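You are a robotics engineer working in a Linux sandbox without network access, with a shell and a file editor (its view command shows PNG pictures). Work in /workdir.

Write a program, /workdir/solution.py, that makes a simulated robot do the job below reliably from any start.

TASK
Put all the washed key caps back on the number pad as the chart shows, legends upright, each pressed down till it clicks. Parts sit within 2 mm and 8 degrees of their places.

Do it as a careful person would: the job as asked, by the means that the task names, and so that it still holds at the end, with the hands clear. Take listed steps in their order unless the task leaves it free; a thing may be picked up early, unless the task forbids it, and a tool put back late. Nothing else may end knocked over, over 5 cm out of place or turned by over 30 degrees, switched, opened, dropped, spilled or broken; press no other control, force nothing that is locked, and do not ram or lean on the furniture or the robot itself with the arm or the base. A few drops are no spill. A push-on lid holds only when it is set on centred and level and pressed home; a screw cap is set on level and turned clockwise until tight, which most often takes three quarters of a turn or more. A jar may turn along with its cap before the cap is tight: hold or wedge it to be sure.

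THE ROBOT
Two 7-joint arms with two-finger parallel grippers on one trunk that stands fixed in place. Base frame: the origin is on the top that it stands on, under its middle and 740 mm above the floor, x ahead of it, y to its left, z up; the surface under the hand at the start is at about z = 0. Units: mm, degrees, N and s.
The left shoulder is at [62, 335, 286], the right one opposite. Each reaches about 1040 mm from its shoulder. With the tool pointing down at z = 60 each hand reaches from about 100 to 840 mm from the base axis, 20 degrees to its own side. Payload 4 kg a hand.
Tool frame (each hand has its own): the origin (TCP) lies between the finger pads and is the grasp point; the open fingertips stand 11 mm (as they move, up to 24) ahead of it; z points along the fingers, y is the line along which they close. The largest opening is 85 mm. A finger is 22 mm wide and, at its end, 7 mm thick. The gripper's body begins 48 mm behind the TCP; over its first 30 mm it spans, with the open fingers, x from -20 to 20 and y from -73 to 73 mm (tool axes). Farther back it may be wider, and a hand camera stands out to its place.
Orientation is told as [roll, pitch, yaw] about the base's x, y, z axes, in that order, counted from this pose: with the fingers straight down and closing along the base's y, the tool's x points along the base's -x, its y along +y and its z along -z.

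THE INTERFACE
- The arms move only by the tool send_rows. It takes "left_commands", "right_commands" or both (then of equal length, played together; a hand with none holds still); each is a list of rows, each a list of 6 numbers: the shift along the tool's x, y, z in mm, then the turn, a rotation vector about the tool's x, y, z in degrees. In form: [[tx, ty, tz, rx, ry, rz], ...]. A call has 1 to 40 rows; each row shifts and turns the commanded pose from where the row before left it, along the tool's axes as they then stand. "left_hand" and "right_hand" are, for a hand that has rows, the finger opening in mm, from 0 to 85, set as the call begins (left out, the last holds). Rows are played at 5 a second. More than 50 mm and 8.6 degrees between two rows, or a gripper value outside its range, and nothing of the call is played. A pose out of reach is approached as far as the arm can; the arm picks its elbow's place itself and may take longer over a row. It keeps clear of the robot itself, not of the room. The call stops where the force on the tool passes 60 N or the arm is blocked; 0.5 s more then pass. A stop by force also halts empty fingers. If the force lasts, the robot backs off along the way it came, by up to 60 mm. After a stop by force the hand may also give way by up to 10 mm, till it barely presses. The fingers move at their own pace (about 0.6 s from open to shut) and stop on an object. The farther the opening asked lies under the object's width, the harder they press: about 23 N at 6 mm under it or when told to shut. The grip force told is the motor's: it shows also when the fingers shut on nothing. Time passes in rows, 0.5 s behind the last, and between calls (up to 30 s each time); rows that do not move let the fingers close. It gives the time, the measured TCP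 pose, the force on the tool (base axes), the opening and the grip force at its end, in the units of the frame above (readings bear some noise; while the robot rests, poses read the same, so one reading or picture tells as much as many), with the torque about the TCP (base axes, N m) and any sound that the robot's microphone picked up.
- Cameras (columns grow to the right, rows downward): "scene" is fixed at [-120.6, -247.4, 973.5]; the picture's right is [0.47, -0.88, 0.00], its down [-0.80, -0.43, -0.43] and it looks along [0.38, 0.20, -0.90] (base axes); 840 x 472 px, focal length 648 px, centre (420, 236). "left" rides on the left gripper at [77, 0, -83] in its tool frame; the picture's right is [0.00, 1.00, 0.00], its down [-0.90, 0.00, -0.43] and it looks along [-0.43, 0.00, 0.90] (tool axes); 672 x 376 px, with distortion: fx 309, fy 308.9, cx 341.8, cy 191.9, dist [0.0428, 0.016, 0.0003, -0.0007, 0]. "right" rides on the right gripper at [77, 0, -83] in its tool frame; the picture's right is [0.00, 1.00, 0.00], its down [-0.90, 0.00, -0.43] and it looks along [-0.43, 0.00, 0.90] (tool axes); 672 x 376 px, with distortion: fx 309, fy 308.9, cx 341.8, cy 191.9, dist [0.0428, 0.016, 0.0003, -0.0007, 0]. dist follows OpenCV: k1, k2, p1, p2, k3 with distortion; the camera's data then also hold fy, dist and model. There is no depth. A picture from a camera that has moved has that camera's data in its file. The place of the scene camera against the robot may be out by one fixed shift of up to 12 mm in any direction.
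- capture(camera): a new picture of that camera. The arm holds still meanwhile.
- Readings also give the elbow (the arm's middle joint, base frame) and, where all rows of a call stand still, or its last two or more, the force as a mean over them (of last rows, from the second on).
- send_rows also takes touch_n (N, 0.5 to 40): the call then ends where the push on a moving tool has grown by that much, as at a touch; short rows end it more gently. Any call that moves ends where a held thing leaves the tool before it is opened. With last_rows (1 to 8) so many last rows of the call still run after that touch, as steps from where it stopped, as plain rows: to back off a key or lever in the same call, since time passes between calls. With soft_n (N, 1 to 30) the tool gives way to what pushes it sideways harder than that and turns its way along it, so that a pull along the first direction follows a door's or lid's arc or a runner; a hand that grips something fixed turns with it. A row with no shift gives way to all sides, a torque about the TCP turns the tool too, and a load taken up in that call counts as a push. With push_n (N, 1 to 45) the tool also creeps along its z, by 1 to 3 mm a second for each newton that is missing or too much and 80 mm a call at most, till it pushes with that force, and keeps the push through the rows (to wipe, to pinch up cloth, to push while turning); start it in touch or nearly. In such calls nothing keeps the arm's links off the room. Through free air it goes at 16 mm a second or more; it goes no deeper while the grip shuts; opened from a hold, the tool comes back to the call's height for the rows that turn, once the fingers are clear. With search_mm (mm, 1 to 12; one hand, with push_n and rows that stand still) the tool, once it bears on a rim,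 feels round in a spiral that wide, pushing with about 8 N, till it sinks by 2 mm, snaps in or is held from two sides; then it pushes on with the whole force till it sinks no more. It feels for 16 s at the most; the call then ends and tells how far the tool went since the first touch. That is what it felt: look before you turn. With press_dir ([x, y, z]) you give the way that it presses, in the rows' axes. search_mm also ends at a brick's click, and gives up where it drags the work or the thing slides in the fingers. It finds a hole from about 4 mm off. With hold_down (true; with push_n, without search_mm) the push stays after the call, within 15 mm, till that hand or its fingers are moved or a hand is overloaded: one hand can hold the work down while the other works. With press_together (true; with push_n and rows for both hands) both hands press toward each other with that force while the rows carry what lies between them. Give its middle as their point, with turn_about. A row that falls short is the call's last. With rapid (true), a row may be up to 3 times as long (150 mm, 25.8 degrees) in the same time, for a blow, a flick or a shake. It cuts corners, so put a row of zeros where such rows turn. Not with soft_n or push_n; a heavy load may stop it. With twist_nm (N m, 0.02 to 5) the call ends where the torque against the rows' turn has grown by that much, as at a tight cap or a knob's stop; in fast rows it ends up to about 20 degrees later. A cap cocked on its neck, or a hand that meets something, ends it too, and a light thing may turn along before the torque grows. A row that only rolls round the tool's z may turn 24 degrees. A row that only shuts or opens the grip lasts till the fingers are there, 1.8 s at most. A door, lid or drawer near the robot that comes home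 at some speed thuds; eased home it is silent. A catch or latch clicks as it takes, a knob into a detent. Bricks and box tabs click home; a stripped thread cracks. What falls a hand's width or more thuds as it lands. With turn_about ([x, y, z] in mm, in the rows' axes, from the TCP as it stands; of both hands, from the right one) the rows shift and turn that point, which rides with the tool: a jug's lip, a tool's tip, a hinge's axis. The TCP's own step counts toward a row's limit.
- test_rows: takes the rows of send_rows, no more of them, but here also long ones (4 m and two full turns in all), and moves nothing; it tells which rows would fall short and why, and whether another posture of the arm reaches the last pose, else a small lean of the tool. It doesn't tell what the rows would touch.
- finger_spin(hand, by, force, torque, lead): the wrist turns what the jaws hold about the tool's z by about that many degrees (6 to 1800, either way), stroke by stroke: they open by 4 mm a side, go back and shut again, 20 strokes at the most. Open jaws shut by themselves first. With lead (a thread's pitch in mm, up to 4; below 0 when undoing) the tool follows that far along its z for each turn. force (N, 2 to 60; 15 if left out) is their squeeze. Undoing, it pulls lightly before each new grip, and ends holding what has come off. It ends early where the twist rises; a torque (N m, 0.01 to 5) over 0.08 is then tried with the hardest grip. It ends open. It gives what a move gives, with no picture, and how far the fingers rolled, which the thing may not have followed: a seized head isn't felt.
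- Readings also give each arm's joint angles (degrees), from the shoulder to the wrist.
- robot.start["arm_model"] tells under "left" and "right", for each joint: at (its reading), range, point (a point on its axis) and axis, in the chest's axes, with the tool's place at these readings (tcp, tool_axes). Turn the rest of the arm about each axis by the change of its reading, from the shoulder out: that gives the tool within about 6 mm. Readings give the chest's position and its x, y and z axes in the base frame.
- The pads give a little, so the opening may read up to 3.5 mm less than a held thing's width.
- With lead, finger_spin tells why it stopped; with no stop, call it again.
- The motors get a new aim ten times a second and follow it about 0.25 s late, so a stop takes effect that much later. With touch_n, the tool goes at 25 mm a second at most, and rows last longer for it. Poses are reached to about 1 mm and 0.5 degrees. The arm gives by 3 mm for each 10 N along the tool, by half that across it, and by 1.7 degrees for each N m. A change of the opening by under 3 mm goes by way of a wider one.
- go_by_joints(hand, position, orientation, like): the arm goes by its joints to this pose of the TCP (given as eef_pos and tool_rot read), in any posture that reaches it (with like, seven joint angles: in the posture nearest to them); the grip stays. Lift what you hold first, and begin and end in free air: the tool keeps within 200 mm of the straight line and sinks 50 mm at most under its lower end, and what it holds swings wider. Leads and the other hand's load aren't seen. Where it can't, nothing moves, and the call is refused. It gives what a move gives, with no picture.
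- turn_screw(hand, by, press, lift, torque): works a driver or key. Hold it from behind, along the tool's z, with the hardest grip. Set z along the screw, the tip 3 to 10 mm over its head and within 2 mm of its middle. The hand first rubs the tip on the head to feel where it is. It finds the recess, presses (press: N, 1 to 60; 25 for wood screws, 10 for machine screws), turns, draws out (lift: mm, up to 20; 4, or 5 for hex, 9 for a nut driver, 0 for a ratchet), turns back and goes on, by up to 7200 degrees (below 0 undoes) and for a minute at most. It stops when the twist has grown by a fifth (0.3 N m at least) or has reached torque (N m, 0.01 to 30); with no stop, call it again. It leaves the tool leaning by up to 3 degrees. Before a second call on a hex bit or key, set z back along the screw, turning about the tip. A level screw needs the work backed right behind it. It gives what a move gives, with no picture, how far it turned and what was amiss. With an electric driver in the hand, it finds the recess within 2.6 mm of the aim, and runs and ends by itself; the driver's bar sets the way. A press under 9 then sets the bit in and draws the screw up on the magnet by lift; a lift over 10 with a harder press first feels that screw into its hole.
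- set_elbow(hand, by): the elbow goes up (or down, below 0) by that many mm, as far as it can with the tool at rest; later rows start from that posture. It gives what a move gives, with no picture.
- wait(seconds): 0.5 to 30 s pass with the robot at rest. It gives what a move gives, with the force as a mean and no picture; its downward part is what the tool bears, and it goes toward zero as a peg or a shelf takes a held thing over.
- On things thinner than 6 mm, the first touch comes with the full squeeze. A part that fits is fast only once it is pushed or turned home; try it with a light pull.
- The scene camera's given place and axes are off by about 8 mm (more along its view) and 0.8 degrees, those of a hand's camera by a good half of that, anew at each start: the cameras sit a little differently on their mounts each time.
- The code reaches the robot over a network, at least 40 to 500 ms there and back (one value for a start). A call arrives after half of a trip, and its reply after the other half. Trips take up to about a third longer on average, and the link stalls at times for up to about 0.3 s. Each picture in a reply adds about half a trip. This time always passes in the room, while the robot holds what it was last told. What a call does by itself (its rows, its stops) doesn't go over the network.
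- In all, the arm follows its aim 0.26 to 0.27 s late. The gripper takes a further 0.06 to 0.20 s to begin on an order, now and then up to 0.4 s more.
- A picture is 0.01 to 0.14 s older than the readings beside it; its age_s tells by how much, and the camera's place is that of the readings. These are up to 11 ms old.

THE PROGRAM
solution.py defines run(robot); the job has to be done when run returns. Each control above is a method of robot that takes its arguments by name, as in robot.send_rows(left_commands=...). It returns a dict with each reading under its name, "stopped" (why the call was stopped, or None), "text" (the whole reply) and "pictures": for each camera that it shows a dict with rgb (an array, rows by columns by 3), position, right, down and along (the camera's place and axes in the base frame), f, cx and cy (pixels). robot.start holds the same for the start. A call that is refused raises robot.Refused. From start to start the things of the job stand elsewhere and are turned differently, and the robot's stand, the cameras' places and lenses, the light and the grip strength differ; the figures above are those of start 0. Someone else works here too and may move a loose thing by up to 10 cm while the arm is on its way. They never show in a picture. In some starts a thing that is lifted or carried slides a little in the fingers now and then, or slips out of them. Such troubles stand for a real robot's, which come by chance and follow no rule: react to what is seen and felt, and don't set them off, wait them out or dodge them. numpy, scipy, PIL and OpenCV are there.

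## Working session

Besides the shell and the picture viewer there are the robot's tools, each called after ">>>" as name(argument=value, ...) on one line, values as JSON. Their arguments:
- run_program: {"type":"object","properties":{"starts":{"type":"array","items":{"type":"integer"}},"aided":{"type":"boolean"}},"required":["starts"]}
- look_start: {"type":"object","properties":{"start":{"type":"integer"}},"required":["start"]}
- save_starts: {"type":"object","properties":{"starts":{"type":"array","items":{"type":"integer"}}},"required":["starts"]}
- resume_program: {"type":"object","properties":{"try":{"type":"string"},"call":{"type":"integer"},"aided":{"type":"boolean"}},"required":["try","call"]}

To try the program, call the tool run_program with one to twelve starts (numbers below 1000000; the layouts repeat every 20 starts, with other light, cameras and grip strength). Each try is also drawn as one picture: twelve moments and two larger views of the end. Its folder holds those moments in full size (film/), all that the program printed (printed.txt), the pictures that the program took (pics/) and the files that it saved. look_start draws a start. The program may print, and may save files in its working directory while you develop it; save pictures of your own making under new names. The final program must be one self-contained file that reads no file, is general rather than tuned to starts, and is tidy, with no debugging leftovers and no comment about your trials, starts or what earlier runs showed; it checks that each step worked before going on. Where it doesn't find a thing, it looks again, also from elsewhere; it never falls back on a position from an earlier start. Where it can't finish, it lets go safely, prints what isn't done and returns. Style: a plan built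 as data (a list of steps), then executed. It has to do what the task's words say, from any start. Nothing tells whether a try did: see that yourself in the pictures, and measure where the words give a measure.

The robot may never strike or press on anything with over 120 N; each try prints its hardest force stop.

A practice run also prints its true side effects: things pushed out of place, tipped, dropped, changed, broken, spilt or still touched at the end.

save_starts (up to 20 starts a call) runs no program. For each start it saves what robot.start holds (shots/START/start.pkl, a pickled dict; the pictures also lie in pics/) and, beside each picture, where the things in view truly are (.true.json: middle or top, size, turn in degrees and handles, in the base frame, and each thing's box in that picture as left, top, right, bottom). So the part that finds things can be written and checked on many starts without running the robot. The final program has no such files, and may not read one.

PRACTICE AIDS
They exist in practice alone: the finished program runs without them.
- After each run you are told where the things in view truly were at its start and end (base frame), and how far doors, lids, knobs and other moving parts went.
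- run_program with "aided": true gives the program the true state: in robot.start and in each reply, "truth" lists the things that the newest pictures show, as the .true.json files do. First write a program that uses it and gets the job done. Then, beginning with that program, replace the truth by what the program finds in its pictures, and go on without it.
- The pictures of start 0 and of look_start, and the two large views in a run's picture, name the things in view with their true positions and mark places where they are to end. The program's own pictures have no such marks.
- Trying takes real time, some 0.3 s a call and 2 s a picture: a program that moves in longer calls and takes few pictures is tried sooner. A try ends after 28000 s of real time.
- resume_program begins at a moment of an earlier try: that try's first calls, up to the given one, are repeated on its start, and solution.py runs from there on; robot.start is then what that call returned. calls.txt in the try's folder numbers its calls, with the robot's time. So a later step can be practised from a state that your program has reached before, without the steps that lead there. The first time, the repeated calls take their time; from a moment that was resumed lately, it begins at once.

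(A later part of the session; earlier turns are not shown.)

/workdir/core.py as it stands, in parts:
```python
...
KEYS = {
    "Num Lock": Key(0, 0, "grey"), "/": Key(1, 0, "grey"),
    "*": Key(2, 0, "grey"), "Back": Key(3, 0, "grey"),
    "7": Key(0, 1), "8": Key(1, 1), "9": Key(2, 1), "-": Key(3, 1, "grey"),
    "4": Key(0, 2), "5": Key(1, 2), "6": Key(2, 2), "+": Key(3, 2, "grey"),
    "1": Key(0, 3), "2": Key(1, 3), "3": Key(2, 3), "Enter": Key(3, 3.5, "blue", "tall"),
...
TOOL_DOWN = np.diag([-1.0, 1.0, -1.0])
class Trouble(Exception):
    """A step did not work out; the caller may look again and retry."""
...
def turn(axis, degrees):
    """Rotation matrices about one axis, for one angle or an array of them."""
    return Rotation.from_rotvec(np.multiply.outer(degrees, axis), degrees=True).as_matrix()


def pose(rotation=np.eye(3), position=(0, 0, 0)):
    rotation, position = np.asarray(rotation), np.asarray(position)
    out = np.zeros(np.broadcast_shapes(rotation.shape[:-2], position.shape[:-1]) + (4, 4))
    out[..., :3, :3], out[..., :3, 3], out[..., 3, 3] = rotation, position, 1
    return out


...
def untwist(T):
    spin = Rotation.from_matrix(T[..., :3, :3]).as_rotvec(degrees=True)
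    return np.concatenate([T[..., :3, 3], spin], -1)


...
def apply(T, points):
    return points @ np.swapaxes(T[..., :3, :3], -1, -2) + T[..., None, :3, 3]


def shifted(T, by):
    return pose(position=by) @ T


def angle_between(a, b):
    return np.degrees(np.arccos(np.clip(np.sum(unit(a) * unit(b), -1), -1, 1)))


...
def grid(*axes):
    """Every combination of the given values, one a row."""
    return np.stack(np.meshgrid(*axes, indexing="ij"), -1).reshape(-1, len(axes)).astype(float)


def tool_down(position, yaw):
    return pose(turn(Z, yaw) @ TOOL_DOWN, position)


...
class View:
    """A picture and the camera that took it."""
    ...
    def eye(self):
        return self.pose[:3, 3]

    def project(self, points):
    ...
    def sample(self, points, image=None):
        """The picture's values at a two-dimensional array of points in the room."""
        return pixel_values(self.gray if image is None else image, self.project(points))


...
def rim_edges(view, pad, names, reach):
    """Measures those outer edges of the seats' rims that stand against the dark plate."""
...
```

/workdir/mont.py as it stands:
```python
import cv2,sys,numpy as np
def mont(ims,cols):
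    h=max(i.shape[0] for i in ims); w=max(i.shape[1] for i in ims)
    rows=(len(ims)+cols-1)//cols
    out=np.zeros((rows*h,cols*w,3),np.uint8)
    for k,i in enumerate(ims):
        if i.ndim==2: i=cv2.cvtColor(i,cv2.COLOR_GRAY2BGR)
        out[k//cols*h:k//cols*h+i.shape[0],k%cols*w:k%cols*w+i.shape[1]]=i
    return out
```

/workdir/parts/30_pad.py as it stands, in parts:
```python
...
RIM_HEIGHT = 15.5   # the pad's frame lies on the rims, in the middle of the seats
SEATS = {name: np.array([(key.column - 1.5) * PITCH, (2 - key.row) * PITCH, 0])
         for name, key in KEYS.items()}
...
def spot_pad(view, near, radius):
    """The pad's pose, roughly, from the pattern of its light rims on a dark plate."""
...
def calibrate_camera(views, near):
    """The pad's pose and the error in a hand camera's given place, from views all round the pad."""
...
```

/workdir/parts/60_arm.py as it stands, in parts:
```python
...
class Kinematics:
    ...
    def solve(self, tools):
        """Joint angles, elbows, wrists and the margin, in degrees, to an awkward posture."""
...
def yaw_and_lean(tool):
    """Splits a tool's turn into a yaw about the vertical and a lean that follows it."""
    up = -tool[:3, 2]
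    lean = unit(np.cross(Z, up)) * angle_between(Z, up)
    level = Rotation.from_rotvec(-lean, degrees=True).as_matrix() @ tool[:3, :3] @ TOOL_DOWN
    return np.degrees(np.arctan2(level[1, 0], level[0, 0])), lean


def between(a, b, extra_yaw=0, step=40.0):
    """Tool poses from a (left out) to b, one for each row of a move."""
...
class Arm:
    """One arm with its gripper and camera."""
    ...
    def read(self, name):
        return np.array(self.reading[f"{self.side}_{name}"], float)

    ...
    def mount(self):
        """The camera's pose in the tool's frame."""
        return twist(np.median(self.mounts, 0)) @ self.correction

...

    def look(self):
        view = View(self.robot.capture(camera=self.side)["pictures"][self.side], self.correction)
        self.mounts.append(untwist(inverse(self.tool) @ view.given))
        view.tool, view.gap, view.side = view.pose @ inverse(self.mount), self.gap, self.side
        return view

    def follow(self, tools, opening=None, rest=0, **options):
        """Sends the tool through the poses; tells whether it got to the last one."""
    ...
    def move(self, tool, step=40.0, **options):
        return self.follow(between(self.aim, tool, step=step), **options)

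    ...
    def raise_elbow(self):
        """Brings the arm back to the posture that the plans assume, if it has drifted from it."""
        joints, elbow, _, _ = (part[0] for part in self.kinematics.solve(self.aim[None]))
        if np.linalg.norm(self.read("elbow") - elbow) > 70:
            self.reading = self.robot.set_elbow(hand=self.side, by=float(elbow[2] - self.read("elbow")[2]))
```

View /workdir/v/a.png

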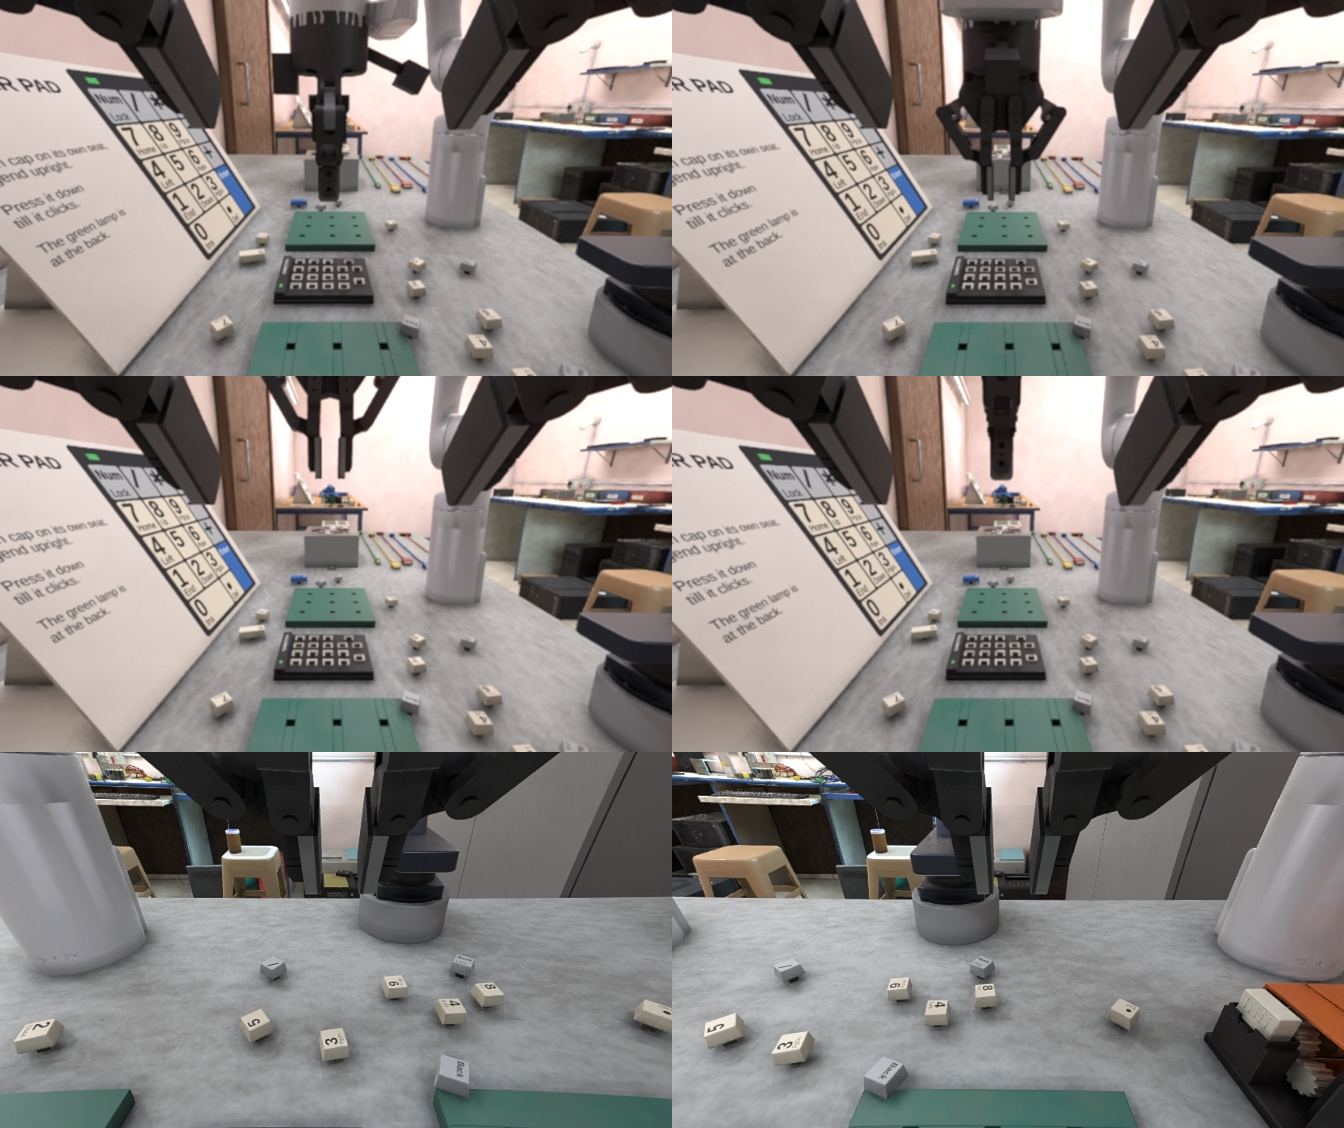

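```bash
cd /workdir
python3 - <<'E'
import pickle,numpy as np,cv2
from core import *
from mont import mont
L=pickle.load(open('runs/006_start0/log.pkl','rb'))
st=pickle.load(open('shots/0/start.pkl','rb'))
def mk(l):
    p=dict(st['pictures']['left']); p['rgb']=l[0]; v=View(p); v.pose=v.given=l[1]; return v
ims=[]
for k in (0,1):
    v=mk(L[k]); x,z=np.meshgrid(np.arange(-120,120,.4),np.arange(210,-40,-.4))
    im=v.sample(np.stack([300+x,0*x-80,150+z],-1),v.rgb)[:,:,::-1]; im=np.clip(255*(np.maximum(im,0)/255)**0.6,0,255).astype(np.uint8).copy()
    for a in range(-120,120,20): cv2.line(im,(int((a+120)/.4),0),(int((a+120)/.4),8),(0,0,255)); cv2.putText(im,str(a),(int((a+120)/.4)-10,20),0,0.35,(0,0,255))
    for a in range(-40,210,20):
        cv2.putText(im,str(a),(0,int((210-a)/.4)),0,0.35,(0,0,255))
        for b in range(-120,120,20): cv2.circle(im,(int((b+120)/.4),int((210-a)/.4)),1,(0,0,255),-1)
    ims.append(im)
cv2.imwrite('v/a.png',mont(ims,2))
# triangulate helper
def tri(vs,px):
    return least_squares(lambda p:np.ravel([v.project(p)-q for v,q in zip(vs,px)]),[100,0,50.]).x.round()
sc=[View(pickle.load(open(f'shots/{s}/start.pkl','rb'))['pictures']['scene']) for s in (0,1,3,4,5,7,9)]
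print('bracket front left',tri(sc,[(311,317),(353,330),(378,317),(441,372),(516,372),(444,359),(447,345)]))
print('bracket front right',tri(sc,[(344,329),(385,331),(407,317),(459,365) if 0 else (452,372),(534,344),(458,345),(464,328)]))
E
```

```text
bracket front left [76. 18. 95.]
bracket front right [ 77. -23.  91.]
```

View /workdir/v/a.png

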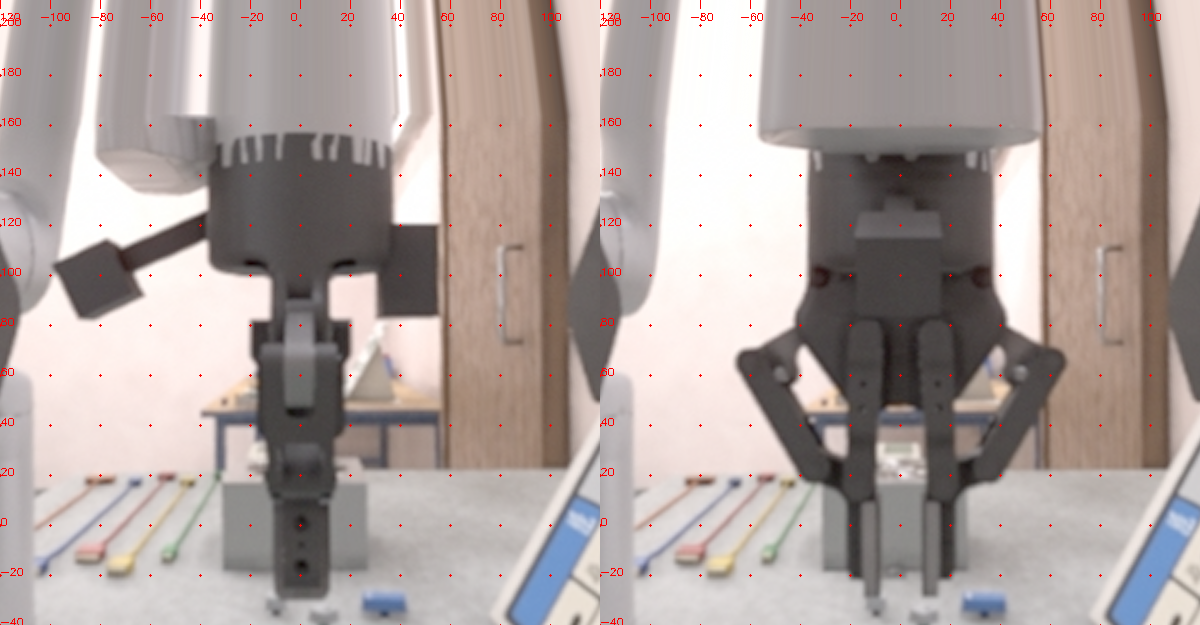

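```bash
cd /workdir; cat > parts/70_room.py <<'E'

# ---------------------------------------------------------------- the room

@dataclass
class Box:
    pose: np.ndarray
    half: np.ndarray

    def distance(self, points):
        beyond = np.abs((points - self.pose[:3, 3]) @ self.pose[:3, :3]) - self.half
        return np.linalg.norm(np.maximum(beyond, 0), axis=-1) + np.minimum(beyond.max(-1), 0)


def box(frame, low, high):
    low, high = np.array(low, float), np.array(high, float)
    return Box(frame @ pose(position=(low + high) / 2), (high - low) / 2)


def tip_ahead(gap):
    """How far the fingertips stand ahead of the TCP."""
    return np.interp(gap, (0, 16, 30, 50, 85), (24.0, 24.2, 23.6, 21.1, 11.0))


def finger_points(gap):
    """Points on the last 30 mm of both fingers, in the tool's frame."""
    ends = grid(np.linspace(-11, 11, 7), (0, 3.5, 7), (0,))
    sides = grid((-11, -4, 4, 11), (0, 7), (-5, -10, -16, -23, -30))
    backs = grid((-8, 0, 8), (13,), (-8, -16, -26))
    one = np.vstack([ends, sides, backs]) + [0, gap / 2, tip_ahead(gap)]
    return np.vstack([one, one * [1, -1, 1]])


def hand_balls(gap):
    """Balls (x, y, z, radius) that hold the knuckles, the camera and the wrist, in the tool's frame."""
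    half = gap / 2
    knuckles = [(0, half + 10, -22, 17), (0, half + 20, -32, 17), (0, min(half + 32, 58), -50, 19),
                (0, min(half + 42, 58), -70, 19), (0, 20, -75, 24)]
    body = [(0, 0, -125, 46), (-42, 0, -105, 24), (82, 0, -103, 24), (55, 0, -120, 14),
            (55, 22, -165, 32), (55, -22, -165, 32), (0, 0, -180, 48), (0, 0, -240, 50), (0, 0, -310, 58)]
    return np.vstack([knuckles, np.multiply(knuckles, [1, -1, 1, 1]), body]).astype(float)


class Room:
    """What the hands must keep clear of."""

    CELL = 2.0
    ORIGIN = np.array([-60.0, -800.0])
    SHAPE = (400, 800)

    def __init__(self, pad, arms):
        self.pad, self.arms, self.mats = pad, arms, []
        self.cells = grid(*map(range, self.SHAPE)).reshape(*self.SHAPE, 2) * self.CELL + self.ORIGIN
        self.trunk = [box(np.eye(4), (-50, -50, 0), (50, 50, 72)),
                      box(np.eye(4), (-90, -24, 70), (79, 24, 98)),
                      box(np.eye(4), (-15, -25, 0), (35, 25, 900))]
        # Until the table has been seen, only the air in front of the chart counts as free.
        self.set_floor(self.cells[..., 0] < pad[0, 3] + 110)

    def set_floor(self, clear):
        """Takes the cells that are known to be bare table; all others may bear something tall."""
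        inside, outside = (cv2.distanceTransform(part.astype(np.uint8), cv2.DIST_L2, 5)
                           for part in (clear, ~clear))
        self.floor = (inside - outside) * self.CELL

    def floor_room(self, points):
        index = np.clip(np.rint((points[..., :2] - self.ORIGIN) / self.CELL), 0, np.subtract(self.SHAPE, 1))
        return self.floor[index[..., 0].astype(int), index[..., 1].astype(int)]

    def fixtures(self):
        plate = box(self.pad, PAD_LOW, (*PAD_HIGH[:2], PLATE_TOP))
        return [plate, box(self.pad, (-35, -45, -5), (35, 45, 0)),
                box(self.pad, (PAD_LOW[0], LAMP_BAR, -5), PAD_HIGH)] + self.mats

    def distance(self, points, boxes=()):
        """From the points to the furniture, the robot's own stand and the given boxes."""
        height = points[..., 2]
        out = np.maximum(self.floor_room(points) + np.maximum(height - 60, 0) * 0.45, height - 290)
        for arm in self.arms:
            aside = np.linalg.norm(points[..., :2] - arm.kinematics.shoulder[:2], axis=-1)
            out = np.minimum(out, np.maximum(aside - 55, height - 350))
        low, high = points.reshape(-1, 3).min(0), points.reshape(-1, 3).max(0)
        for thing in [*self.trunk, *boxes]:
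            centre = thing.pose[:3, 3]
            if np.linalg.norm(np.clip(centre, low, high) - centre) < np.linalg.norm(thing.half) + 70:
                out = np.minimum(out, thing.distance(points))
        return out

    def finger_room(self, tools, gap, boxes):
        points = apply(tools, finger_points(gap))
        return np.minimum(self.distance(points, self.fixtures() + boxes), points[..., 2]).min(-1)

    def arm_room(self, arm, tools, gap):
        """The room left round the hand and the forearm, and the margin of the posture."""
        _, elbow, wrist, margin = arm.kinematics.solve(tools)
        balls = hand_balls(gap)
        forearm = wrist[:, None] + np.linspace(0.2, 1, 5)[:, None] * (elbow - wrist)[:, None]
        points = np.concatenate([apply(tools, balls[:, :3]), forearm], 1)
        room = np.minimum(self.distance(points), points[..., 2] - LOW_THINGS)
        for other in self.arms:
            if other is not arm:
                room = np.minimum(room, np.linalg.norm(points[:, :, None] - other.spine(), axis=-1).min(-1) - 60)
        return (room - np.concatenate([balls[:, 3], [48] * 5])).min(1), margin

    def ease(self, arm, tools, gap):
        """For poses in free air: above 0 where the arm takes them well clear of everything."""
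        room, margin = self.arm_room(arm, tools, gap)
        tips = apply(tools, grid((-11, 11), (-gap / 2 - 7, gap / 2 + 7), (tip_ahead(gap),)))
        return np.min([room - 4, margin, self.distance(tips).min(1) - 2, tips[..., 2].min(1) - LOW_THINGS - 4], 0)

    def route(self, arm, goal, gap):
        """Tool poses that lead to the goal through free air."""
        start = arm.aim
        floor = min(0, *self.ease(arm, np.array([start, goal]), gap)) - 0.5
        wrist_roll = arm.kinematics.solve(start[None])[0][0, 6]

        def leg(a, b, roll):
            for extra in (0, 360, -360):
                tools = between(a, b, extra)
                rolls = arm.kinematics.solve(tools)[0][:, 6]
                if np.abs(np.diff([roll, *rolls])).max() < 60 and self.ease(arm, tools, gap).min() > floor:
                    return tools, rolls[-1]
            return None, None

        stops = self.pad[:3, 3] * [1, 1, 0] + grid((-60, 10, 60), (-220, -110, 0, 110, 220), (100, 170, 250))
        stops = [*stops, (start[:3, 3] + goal[:3, 3]) / 2 + 60 * Z]
        stops.sort(key=lambda p: np.linalg.norm(p - start[:3, 3]) + np.linalg.norm(p - goal[:3, 3]))
        yaw_a, yaw_b = yaw_and_lean(start)[0], yaw_and_lean(goal)[0]
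        options = [[]] + [[tool_down(p, yaw) for yaw in yaws] for p in stops
                          for yaws in ([yaw_b], [yaw_a], [yaw_a, yaw_b], [yaw_a + 90], [yaw_a - 90])]
        for vias in options:
            if vias and self.ease(arm, np.array(vias), gap).min() < 0:
                continue
            legs, roll = [], wrist_roll
            for a, b in itertools.pairwise([start, *vias, goal]):
                tools, roll = leg(a, b, roll)
                if tools is None:
                    break
                legs.append(tools)
            else:
                return np.concatenate(legs)
        raise Trouble(f"the {arm.side} arm finds no free way")

    def viewpoints(self, arm, target, distance, gap):
        """Tool poses from which the hand's camera sees the target, and a cost for each."""
        yaw, lean, slant, far = grid(range(0, 360, 15), (-15, 0, 15, 30), (14, 26), (1, 1.25, 1.6)).T
        spin = turn(Z, yaw) @ TOOL_DOWN @ turn(Y, -lean)
        in_tool = arm.mount[:3, 3] + (distance * far)[:, None] * (turn(Y, -slant) @ Z)
        tools = pose(spin, target - np.einsum("nij,nj->ni", spin, in_tool))
        ease = self.ease(arm, tools, gap)
        eyes = (tools @ arm.mount)[:, :3, 3]
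        sight = eyes[:, None] + np.linspace(0, 0.75, 7)[:, None] * (target - eyes)[:, None]
        good = (ease > 2) & (self.distance(sight).min(1) > 8)
        cost = np.abs(lean) / 15 + 8 * (far - 1) + np.abs(slant - 26) / 24 + np.maximum(12 - ease, 0) / 6
        return tools[good], cost[good]

E
python3 - <<'E'
import re
p='/workdir/parts/60_arm.py'; s=open(p).read()
s=s.replace('''    def look(self):''','''    def spine(self):
        """Points along the arm's links and its hand."""
        wrist = self.aim[:3, 3] - self.kinematics.hand * self.aim[:3, 2]
        joints = [self.kinematics.shoulder, self.read("elbow"), wrist, self.aim[:3, 3]]
        return np.vstack([np.linspace(a, b, 6) for a, b in itertools.pairwise(joints)])

    def look(self):''')
open(p,'w').write(s)
p='/workdir/parts/30_pad.py'; s=open(p).read()
s=s.replace('''SEATS = {''','''PAD_LOW, PAD_HIGH = (-45, -56, -RIM_HEIGHT), (45, 64, 1.5)
PLATE_TOP = -2.5
LAMP_BAR = 50
LOW_THINGS = 27     # no mat, loose cap or seated cap stands higher
SEATS = {''')
open(p,'w').write(s)
E
cat > parts/80_job.py <<'E'

# ---------------------------------------------------------------- the job

class Job:
    def __init__(self, robot):
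        self.robot = robot
        self.arms = [Arm(robot, "left"), Arm(robot, "right")]
        self.room = None
        self.active = None
        self.survey_views = []

    # ---- getting about

    def find_pad(self):
        score, pad = spot_pad(View(self.robot.start["pictures"]["scene"]), (330, 0), 300)
        self.room = Room(pad, self.arms)

    def draw_back(self):
        """Takes both hands from wherever they start to their parking places."""
        for arm in self.arms:
            arm.move(shifted(arm.aim, max(0, 320 - arm.aim[2, 3]) * Z))
        for arm in self.arms:
            arm.move(self.parking(arm, 320))
            arm.raise_elbow()
            arm.move(self.parking(arm))
            arm.raise_elbow()

    def parking(self, arm, height=240):
        side = np.sign(arm.kinematics.shoulder[1])
        return tool_down([400, side * 480, height], side * 90)

    def use(self, arm):
        """Only one arm works at a time; the other waits at its parking place."""
        if self.active not in (None, arm):
            self.travel(self.active, self.parking(self.active))
        self.active = arm

    def travel(self, arm, goal, opening=None):
        gap = max(arm.gap, opening or 0)
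        if not arm.follow(self.room.route(arm, goal, gap), opening):
            raise Trouble(f"the {arm.side} arm stopped on its way")
        arm.raise_elbow()

    def look_at(self, target, distance, others=()):
        """A picture of the target, from another side than the pictures in others."""
        options = []
        for arm in self.arms:
            tools, cost = self.room.viewpoints(arm, target, distance, 85)
            eyes = (tools @ arm.mount)[:, :3, 3]
            for view in others:
                cost = cost + np.maximum(45 - angle_between(eyes - target, view.eye - target), 0) / 5
            cost = cost + angle_between(tools[:, :3, 0], arm.aim[:3, 0]) / 120 + 3 * (arm is not self.active)
            options += [(c, arm, tool) for c, tool in zip(cost, tools)]
        for _, arm, tool in sorted(options, key=lambda option: option[0])[:8]:
            try:
                self.use(arm)
                self.travel(arm, tool, 85)
                return arm.look()
            except Trouble as trouble:
                log('look_at',trouble)
                continue
        raise Trouble("no camera gets a view")

    # ---- learning the table

    def calibrate(self):
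        """Finds each hand camera's true place from pictures of the pad taken all round it."""
        pads = []
        for arm in self.arms:
            self.use(arm)
            centre, side = self.room.pad[:3, 3], np.sign(arm.kinematics.shoulder[1])
            views = []
            for yaw, lean, roll, height in CALIBRATION_VIEWS:
                spin = turn(Z, side * yaw) @ TOOL_DOWN @ turn(Y, -lean) @ turn(X, side * roll)
                tool = pose(spin, centre - spin @ [10, 0, height])
                if self.room.ease(arm, tool[None], 85)[0] > 0:
                    self.travel(arm, tool)
                    views.append(arm.look())
                else: log('skip',arm.side,yaw,lean,roll,height,self.room.arm_room(arm,tool[None],85))
            pad, arm.correction, agreeing = calibrate_camera(views, centre)
            log('cal',arm.side,untwist(pad).round(2),untwist(arm.correction).round(2),agreeing)
            keep('cal',views)
            self.room.pad = pad
            pads.append(pad)

    def survey(self):
        self.survey_views = []
        for aside in (-300, -100, 100, 300):
            for ahead in (-170, -20, 130):
                target = self.room.pad[:3, 3] * [1, 1, 0] + [ahead, aside, 0]
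                try:
                    self.survey_views.append(self.look_at(target, 255))
                except Trouble as trouble:
                    log('survey',target,trouble)
        keep('survey',self.survey_views)


# yaw towards the arm's own side, lean, roll, and how far ahead of the TCP the pad lies
CALIBRATION_VIEWS = [(20, 0, 0, 100), (20, 22, 0, 75), (110, 0, 0, 60), (110, 25, 0, 80),
                     (200, 0, 0, 60), (200, 25, 0, 75), (200, -20, 0, 75), (265, 0, 0, 70)]
E
cat > mains/dev.py <<'E'

import pickle, time, traceback
np.set_printoptions(suppress=True,linewidth=250,precision=2)
KEPT=[]; _LOG=[]
def log(*a):
    if not _LOG: _LOG.append(open('log.txt','w')); _LOG.append(time.time())
    print(f'[{time.time()-_LOG[1]:.0f}]',*a,file=_LOG[0],flush=True)
def keep(tag,views,*extra):
    KEPT.append((tag,[{**{k:x for k,x in v.__dict__.items() if k in('given','pose','focal','centre','lens','tool','gap','side')},'png':cv2.imencode('.png',v.rgb.astype(np.uint8))[1]} for v in views],*extra))
def dump(): pickle.dump(KEPT,open('log.pkl','wb'))
E
cat > mains/collect.py <<'E'
def run(robot):
    try:
        job=Job(robot); job.find_pad(); job.draw_back(); job.calibrate(); job.survey()
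        pad=job.room.pad; keep('pad',[],pad)
        rel=job.room.cells-pad[:2,3]
        job.room.set_floor((rel[...,0]<135)&(rel[...,1]<290)&(rel[...,1]>-380))
        truth={t['name']:t for t in robot.start['truth']}
        for t in robot.capture(camera='scene')['truth']: truth[t['name']]=t
        keep('truth',[],truth)
        T=sorted(truth.values(),key=lambda t:-t['centre'][1])
        for k,t in enumerate(T):
            views=[]
            try:
                for i in range(4 if t['tilt']>0 else 2):
                    views.append(job.look_at(np.array(t['centre'])+[3,-2,0],150,views))
            except Trouble as e: log(t['name'],e)
            keep('cap',views,t); log(t['name'],t['centre'],[(v.side,round(float(np.linalg.norm(v.eye-t['centre'])))) for v in views])
    except Exception: log(traceback.format_exc())
    dump()
E
cat > build.sh <<'E'
#!/bin/bash
# usage: build.sh [main file]   (dev build)
cd /workdir; cat parts/*.py mains/dev.py > core.py; cat core.py $1 > solution.py; python3 -m py_compile solution.py
E
./build.sh mains/collect.py
```

```text
(no output)
```

>>> run_program(starts=[22,29], aided=true)

```text
start 22: the program ran to its end; ended at 321 s after 175 calls; force stops 0; side effects: none; picture: runs/007_start22/film.png
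truly, at the start (base frame, mm): lock key cap middle [179.0, 74.0, 9.0], turned 151.0 degrees; slash key cap middle [411.0, -181.0, 9.0], turned -66.0 degrees; star key cap middle [404.0, 11.0, 9.0], turned 75.0 degrees; back key cap middle [404.0, 149.0, 9.0], turned -130.0 degrees; seven key cap middle [385.0, -128.0, 8.0], turned 105.0 degrees; eight key cap middle [408.0, 234.0, 9.0], turned -13.0 degrees; nine key cap middle [172.0, -15.0, 9.0], turned -92.0 degrees; minus key cap middle [185.0, 149.0, 9.0], turned 118.0 degrees; four key cap middle [162.0, 130.0, 9.0], turned -25.0 degrees; five key cap middle [311.0, -295.0, 9.0], turned -120.0 degrees; six key cap middle [149.0, 35.0, 9.0], turned -98.0 degrees; plus key cap middle [132.0, -286.0, 9.0], turned 130.0 degrees; one key cap middle [135.0, -84.0, 9.0], turned 27.0 degrees; two key cap middle [117.0, 195.0, 9.0], turned -126.0 degrees; three key cap middle [247.0, -282.0, 9.0], turned 162.0 degrees; enter key cap middle [191.0, -65.0, 9.0], turned -48.0 degrees
truly, at the end (base frame, mm): lock key cap middle [179.0, 74.0, 9.0], turned 151.0 degrees; slash key cap middle [411.0, -181.0, 9.0], turned -66.0 degrees; star key cap middle [404.0, 11.0, 9.0], turned 75.0 degrees; back key cap middle [404.0, 149.0, 9.0], turned -130.0 degrees; seven key cap middle [385.0, -128.0, 8.0], turned 105.0 degrees; eight key cap middle [408.0, 234.0, 9.0], turned -13.0 degrees; nine key cap middle [172.0, -15.0, 9.0], turned -92.0 degrees; minus key cap middle [185.0, 149.0, 9.0], turned 118.0 degrees; four key cap middle [162.0, 130.0, 9.0], turned -25.0 degrees; five key cap middle [311.0, -295.0, 9.0], turned -120.0 degrees; six key cap middle [149.0, 35.0, 9.0], turned -98.0 degrees; plus key cap middle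 [132.0, -286.0, 9.0], turned 130.0 degrees; one key cap middle [135.0, -84.0, 9.0], turned 27.0 degrees; two key cap middle [117.0, 195.0, 9.0], turned -126.0 degrees; three key cap middle [247.0, -282.0, 9.0], turned 162.0 degrees; enter key cap middle [191.0, -65.0, 9.0], turned -48.0 degrees

start 29: the program ran to its end; ended at 336 s after 170 calls; force stops 0; side effects: none; picture: runs/007_start29/film.png
truly, at the start (base frame, mm): lock key cap middle [183.0, 135.0, 9.0], turned 115.0 degrees; slash key cap middle [404.0, -128.0, 9.0], turned -123.0 degrees; star key cap middle [354.0, -270.0, 9.0], turned -78.0 degrees; back key cap middle [230.0, 263.0, 9.0], turned 180.0 degrees; seven key cap middle [275.0, -319.0, 9.0], turned 66.0 degrees; eight key cap middle [142.0, -10.0, 9.0], turned 58.0 degrees; nine key cap middle [431.0, -57.0, 9.0], turned 103.0 degrees; minus key cap middle [272.0, 270.0, 9.0], turned -29.0 degrees; four key cap middle [372.0, 84.0, 14.0], turned 42.0 degrees; five key cap middle [286.0, -68.0, 9.0], turned -10.0 degrees; six key cap middle [434.0, 2.0, 9.0], turned -33.0 degrees; plus key cap middle [477.0, -307.0, 9.0], turned 109.0 degrees; one key cap middle [98.0, -143.0, 9.0], turned 143.0 degrees; two key cap middle [205.0, 10.0, 9.0], turned 63.0 degrees; three key cap middle [183.0, 77.0, 9.0], turned -39.0 degrees; enter key cap middle [157.0, -263.0, 9.0], turned 70.0 degrees
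truly, at the end (base frame, mm): lock key cap middle [183.0, 135.0, 9.0], turned 115.0 degrees; slash key cap middle [404.0, -128.0, 9.0], turned -123.0 degrees; star key cap middle [354.0, -270.0, 9.0], turned -78.0 degrees; seven key cap middle [275.0, -319.0, 9.0], turned 66.0 degrees; eight key cap middle [142.0, -10.0, 9.0], turned 58.0 degrees; nine key cap middle [431.0, -57.0, 9.0], turned 103.0 degrees; four key cap middle [372.0, 84.0, 14.0], turned 42.0 degrees; five key cap middle [286.0, -68.0, 9.0], turned -10.0 degrees; six key cap middle [434.0, 2.0, 9.0], turned -33.0 degrees; plus key cap middle [477.0, -307.0, 9.0], turned 109.0 degrees; one key cap middle [98.0, -143.0, 9.0], turned 143.0 degrees; two key cap middle [205.0, 10.0, 9.0], turned 63.0 degrees; three key cap middle [183.0, 77.0, 9.0], turned -39.0 degrees; enter key cap middle [157.0, -263.0, 9.0], turned 70.0 degrees; point key cap middle [408.0, 48.0, 9.0], turned 178.0 degrees; key drying rack middle [296.0, -170.0, 7.0], turned -90.0 degrees
```

```bash
cd /workdir; for D in $(ls -d runs/* | tail -2); do echo $D; cat $D/log.txt | cut -c1-220; done; df -h . | tail -1; du -sh runs
```

```text
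runs/007_start22
[0] skip left 200 25 0 75 (array([-9.12]), array([40.64]))
[12] cal left [300.51  -9.46  16.46   0.     0.   -89.62] [-2.23  2.72  1.57  0.08  0.43 -0.51] [108, 108, 120, 120, 120, 135, 120]
[35] skip right 200 25 0 75 (array([-16.69]), array([39.47]))
[46] cal right [299.54 -10.29  15.01  -0.    -0.   -90.05] [ 1.58  1.55  3.9  -0.45 -0.42 -0.22] [111, 108, 120, 120, 120, 123, 120]
[107] eight key cap [408.0, 234.0, 9.0] [('right', 150), ('right', 186)]
[118] two key cap [117.0, 195.0, 9.0] [('right', 150), ('right', 153)]
[126] key drying rack [296.0, 150.0, 7.0] [('right', 152), ('right', 149)]
[131] back key cap [404.0, 149.0, 9.0] [('right', 150), ('right', 152)]
[148] minus key cap [185.0, 149.0, 9.0] [('right', 152), ('right', 150), ('right', 153), ('right', 154)]
[155] four key cap [162.0, 130.0, 9.0] [('right', 152), ('right', 149)]
[160] zero key cap [69.0, 123.0, 9.0] [('right', 149), ('right', 154)]
[168] lock key cap [179.0, 74.0, 9.0] [('right', 152), ('right', 149)]
[173] six key cap [149.0, 35.0, 9.0] [('right', 150), ('right', 149)]
[179] point key cap [196.0, 27.0, 9.0] [('right', 148), ('right', 151)]
[186] star key cap [404.0, 11.0, 9.0] [('right', 151), ('right', 147)]
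[192] nine key cap [172.0, -15.0, 9.0] [('right', 150), ('right', 150)]
[197] enter key cap [191.0, -65.0, 9.0] [('right', 148), ('right', 152)]
[203] one key cap [135.0, -84.0, 9.0] [('right', 152), ('right', 151)]
[218] seven key cap [385.0, -128.0, 8.0] [('right', 151), ('right', 149), ('right', 189), ('right', 152)]
[227] slash key cap [411.0, -181.0, 9.0] [('right', 151), ('right', 150)]
[235] three key cap [247.0, -282.0, 9.0] [('right', 151), ('right', 150)]
[241] plus key cap [132.0, -286.0, 9.0] [('right', 151), ('right', 191)]
[245] five key cap [311.0, -295.0, 9.0] [('right', 154), ('right', 152)]
runs/007_start29
[0] skip left 200 25 0 75 (array([-9.12]), array([41.06]))
[13] cal left [299.93 -10.26  15.73   0.     0.   -89.93] [ 3.69 -0.02 10.2  -0.04 -0.28 -0.06] [108, 108, 120, 120, 123, 123, 108]
[35] skip right 200 25 0 75 (array([-5.02]), array([39.48]))
[47] cal right [300.3   -9.39  15.78   0.     0.   -89.64] [ 1.32  1.78 -2.06 -0.41  0.5  -0.05] [123, 108, 120, 108, 120, 123, 120]
[103] minus key cap [272.0, 270.0, 9.0] [('right', 150), ('right', 151)]
[112] back key cap [230.0, 263.0, 9.0] [('right', 150), ('right', 149)]
[119] zero key cap [407.0, 201.0, 9.0] [('right', 149), ('right', 148)]
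[129] lock key cap [183.0, 135.0, 9.0] [('right', 149), ('right', 151)]
[145] four key cap [372.0, 84.0, 14.0] [('right', 151), ('right', 148), ('right', 148), ('right', 150)]
[152] three key cap [183.0, 77.0, 9.0] [('right', 150), ('right', 151)]
[162] point key cap [408.0, 48.0, 9.0] [('right', 149), ('right', 148)]
[173] two key cap [205.0, 10.0, 9.0] [('right', 149), ('right', 150)]
[182] six key cap [434.0, 2.0, 9.0] [('right', 184), ('right', 236)]
[190] eight key cap [142.0, -10.0, 9.0] [('right', 148), ('right', 149)]
[196] nine key cap [431.0, -57.0, 9.0] [('right', 185), ('right', 236)]
[210] five key cap [286.0, -68.0, 9.0] [('right', 148), ('right', 149), ('right', 149), ('right', 150)]
[216] slash key cap [404.0, -128.0, 9.0] [('right', 148), ('right', 147)]
[225] one key cap [98.0, -143.0, 9.0] [('right', 149), ('right', 149)]
[232] enter key cap [157.0, -263.0, 9.0] [('right', 150), ('right', 151)]
[248] star key cap [354.0, -270.0, 9.0] [('right', 149), ('right', 147), ('right', 148), ('right', 146)]
[248] plus key cap no camera gets a view
[248] plus key cap [477.0, -307.0, 9.0] []
[258] seven key cap [275.0, -319.0, 9.0] [('right', 149), ('right', 148)]
/dev/vda        252G  1.6G   80G   2% /
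176M	runs
```

```bash
cd /workdir; cat > ld.py <<'E'
import pickle,numpy as np,cv2,glob
from core import *
from mont import mont
def mkview(d):
    v=View.__new__(View); v.__dict__.update({k:x for k,x in d.items() if k!='png'}); v.rgb=cv2.imdecode(d['png'],-1).astype(np.float32); v.gray=v.rgb.mean(2); return v
def load(run,tags=None):
    return [(k[0],[mkview(d) for d in k[1]],*k[2:]) for k in pickle.load(open(f'{run}/log.pkl','rb')) if tags is None or k[0] in tags]
def crop(v,p,r=40,z=3):
    u=v.project(np.array(p,float)); im=cv2.getRectSubPix(v.rgb,(2*r,2*r),(float(round(u[0])-0.5),float(round(u[1])-0.5)))
    return np.clip(cv2.resize(im,None,fx=z,fy=z,interpolation=cv2.INTER_CUBIC),0,255).astype(np.uint8)[:,:,::-1].copy(), np.round(u)-r
E
python3 - <<'E'
from ld import *
ims=[]
for run in ['runs/007_start22','runs/007_start29']:
    K=load(run)
    for k in K:
        if k[0]=='cal':
            vs=k[1]; pad,c,ag=calibrate_camera(vs,[300,-10]); print(untwist(pad),untwist(c))
            for v in vs:
                local,pix,n=rim_edges(v,pad,list(KEYS),1.5)
                r=least_squares(lambda d:((v.project(apply(shifted(pad@pose(turn(Z,d[3])),d[:3]),local))-pix)*n).sum(1)+d[4],np.zeros(5),loss='soft_l1',f_scale=.3)
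                print('   ',r.x,np.median(abs(r.fun)).round(2))
        if k[0]=='cap' and k[2].get('tilt',0)>0:
            ims+=[crop(v,k[2]['centre'],36,4)[0] for v in k[1]]
cv2.imwrite('v/a.png',mont(ims,4))
E
```

```text
[300.51  -9.46  16.46   0.     0.   -89.62] [-2.23  2.72  1.57  0.08  0.43 -0.51]
    [ 0.42  0.29  0.49  0.01 -0.17] 0.05
    [ 0.17  0.28  0.42  0.07 -0.26] 0.04
    [-0.04 -0.2   0.03  0.01  0.42] 0.06
    [ 0.02 -0.1   0.08  0.11  0.4 ] 0.08
    [-0.14 -0.03 -0.09  0.01  0.44] 0.05
    [-0.02  0.08  0.15 -0.04  0.37] 0.05
    [ 0.02  0.16  0.29 -0.01  0.41] 0.08
[299.54 -10.29  15.02  -0.    -0.   -90.05] [ 1.58  1.55  3.9  -0.45 -0.43 -0.22]
    [-0.03 -0.02 -0.05  0.01  0.5 ] 0.05
    [-0.46  0.52 -0.39 -0.03  1.67] 0.05
    [-0.09  0.06 -0.26  0.03  0.55] 0.05
    [ 0.09 -0.17 -0.25 -0.07  0.55] 0.07
    [-0.23  0.01  0.03  0.03  0.53] 0.05
    [-0.02 -0.21 -0.05  0.08  0.54] 0.04
    [ 0.15  0.08 -0.08 -0.    0.5 ] 0.09
[299.93 -10.26  15.73   0.     0.   -89.93] [ 3.68 -0.02 10.2  -0.04 -0.28 -0.06]
    [-0.12 -0.02  0.07 -0.01  0.48] 0.05
    [-0.04 -0.13 -0.16 -0.11  1.06] 0.06
    [ 0.06 -0.05 -0.05  0.01  0.53] 0.06
    [ 0.01  0.04 -0.17 -0.02  0.55] 0.05
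    [-0.1   0.01 -0.2  -0.    0.49] 0.06
    [-0.04 -0.17  0.06  0.02  0.52] 0.05
    [-0.08  0.08 -0.22  0.02  0.52] 0.06
[300.3   -9.39  15.78   0.     0.   -89.64] [ 1.32  1.78 -2.06 -0.41  0.5  -0.05]
    [-0.03  0.02 -0.   -0.02  0.34] 0.04
    [-0.1   0.08 -0.07  0.07  0.64] 0.05
    [ 0.1  -0.04  0.1  -0.03  0.34] 0.04
    [ 0.2   0.3  -0.02  0.07  0.7 ] 0.04
    [-0.03  0.06 -0.05  0.    0.33] 0.05
    [ 0.02  0.16 -0.15 -0.03  0.36] 0.04
    [-0.12 -0.18 -0.2   0.    0.32] 0.08
```

View /workdir/v/a.png

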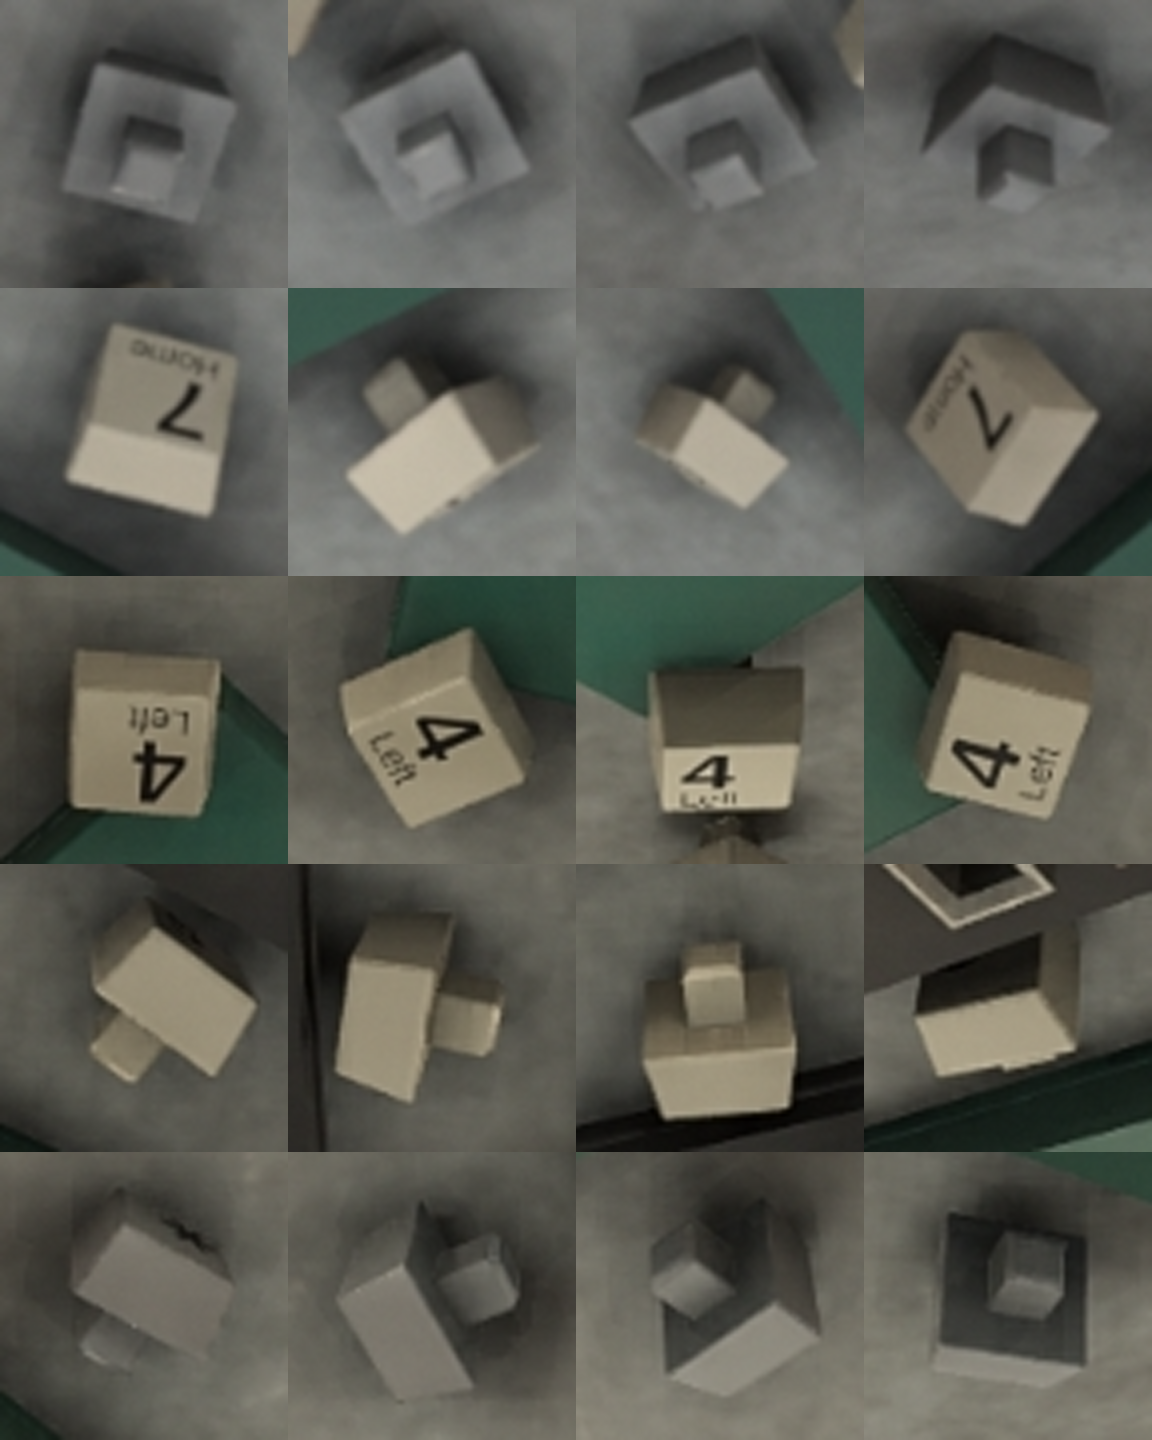

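```bash
cd /workdir
sed -i 's/(200, 0, 0, 60), (200, 25, 0, 75), (200, -20, 0, 75), (265, 0, 0, 70)\]/(200, 0, 0, 60), (200, -20, 0, 75), (265, 20, 0, 75), (265, 0, 0, 60)]/' parts/80_job.py; sed -i "s/T=sorted(truth.values()/T=sorted([t for t in truth.values() if 'cap' in t['name']]/" mains/collect.py; ./build.sh mains/collect.py
```

```text
(no output)
```

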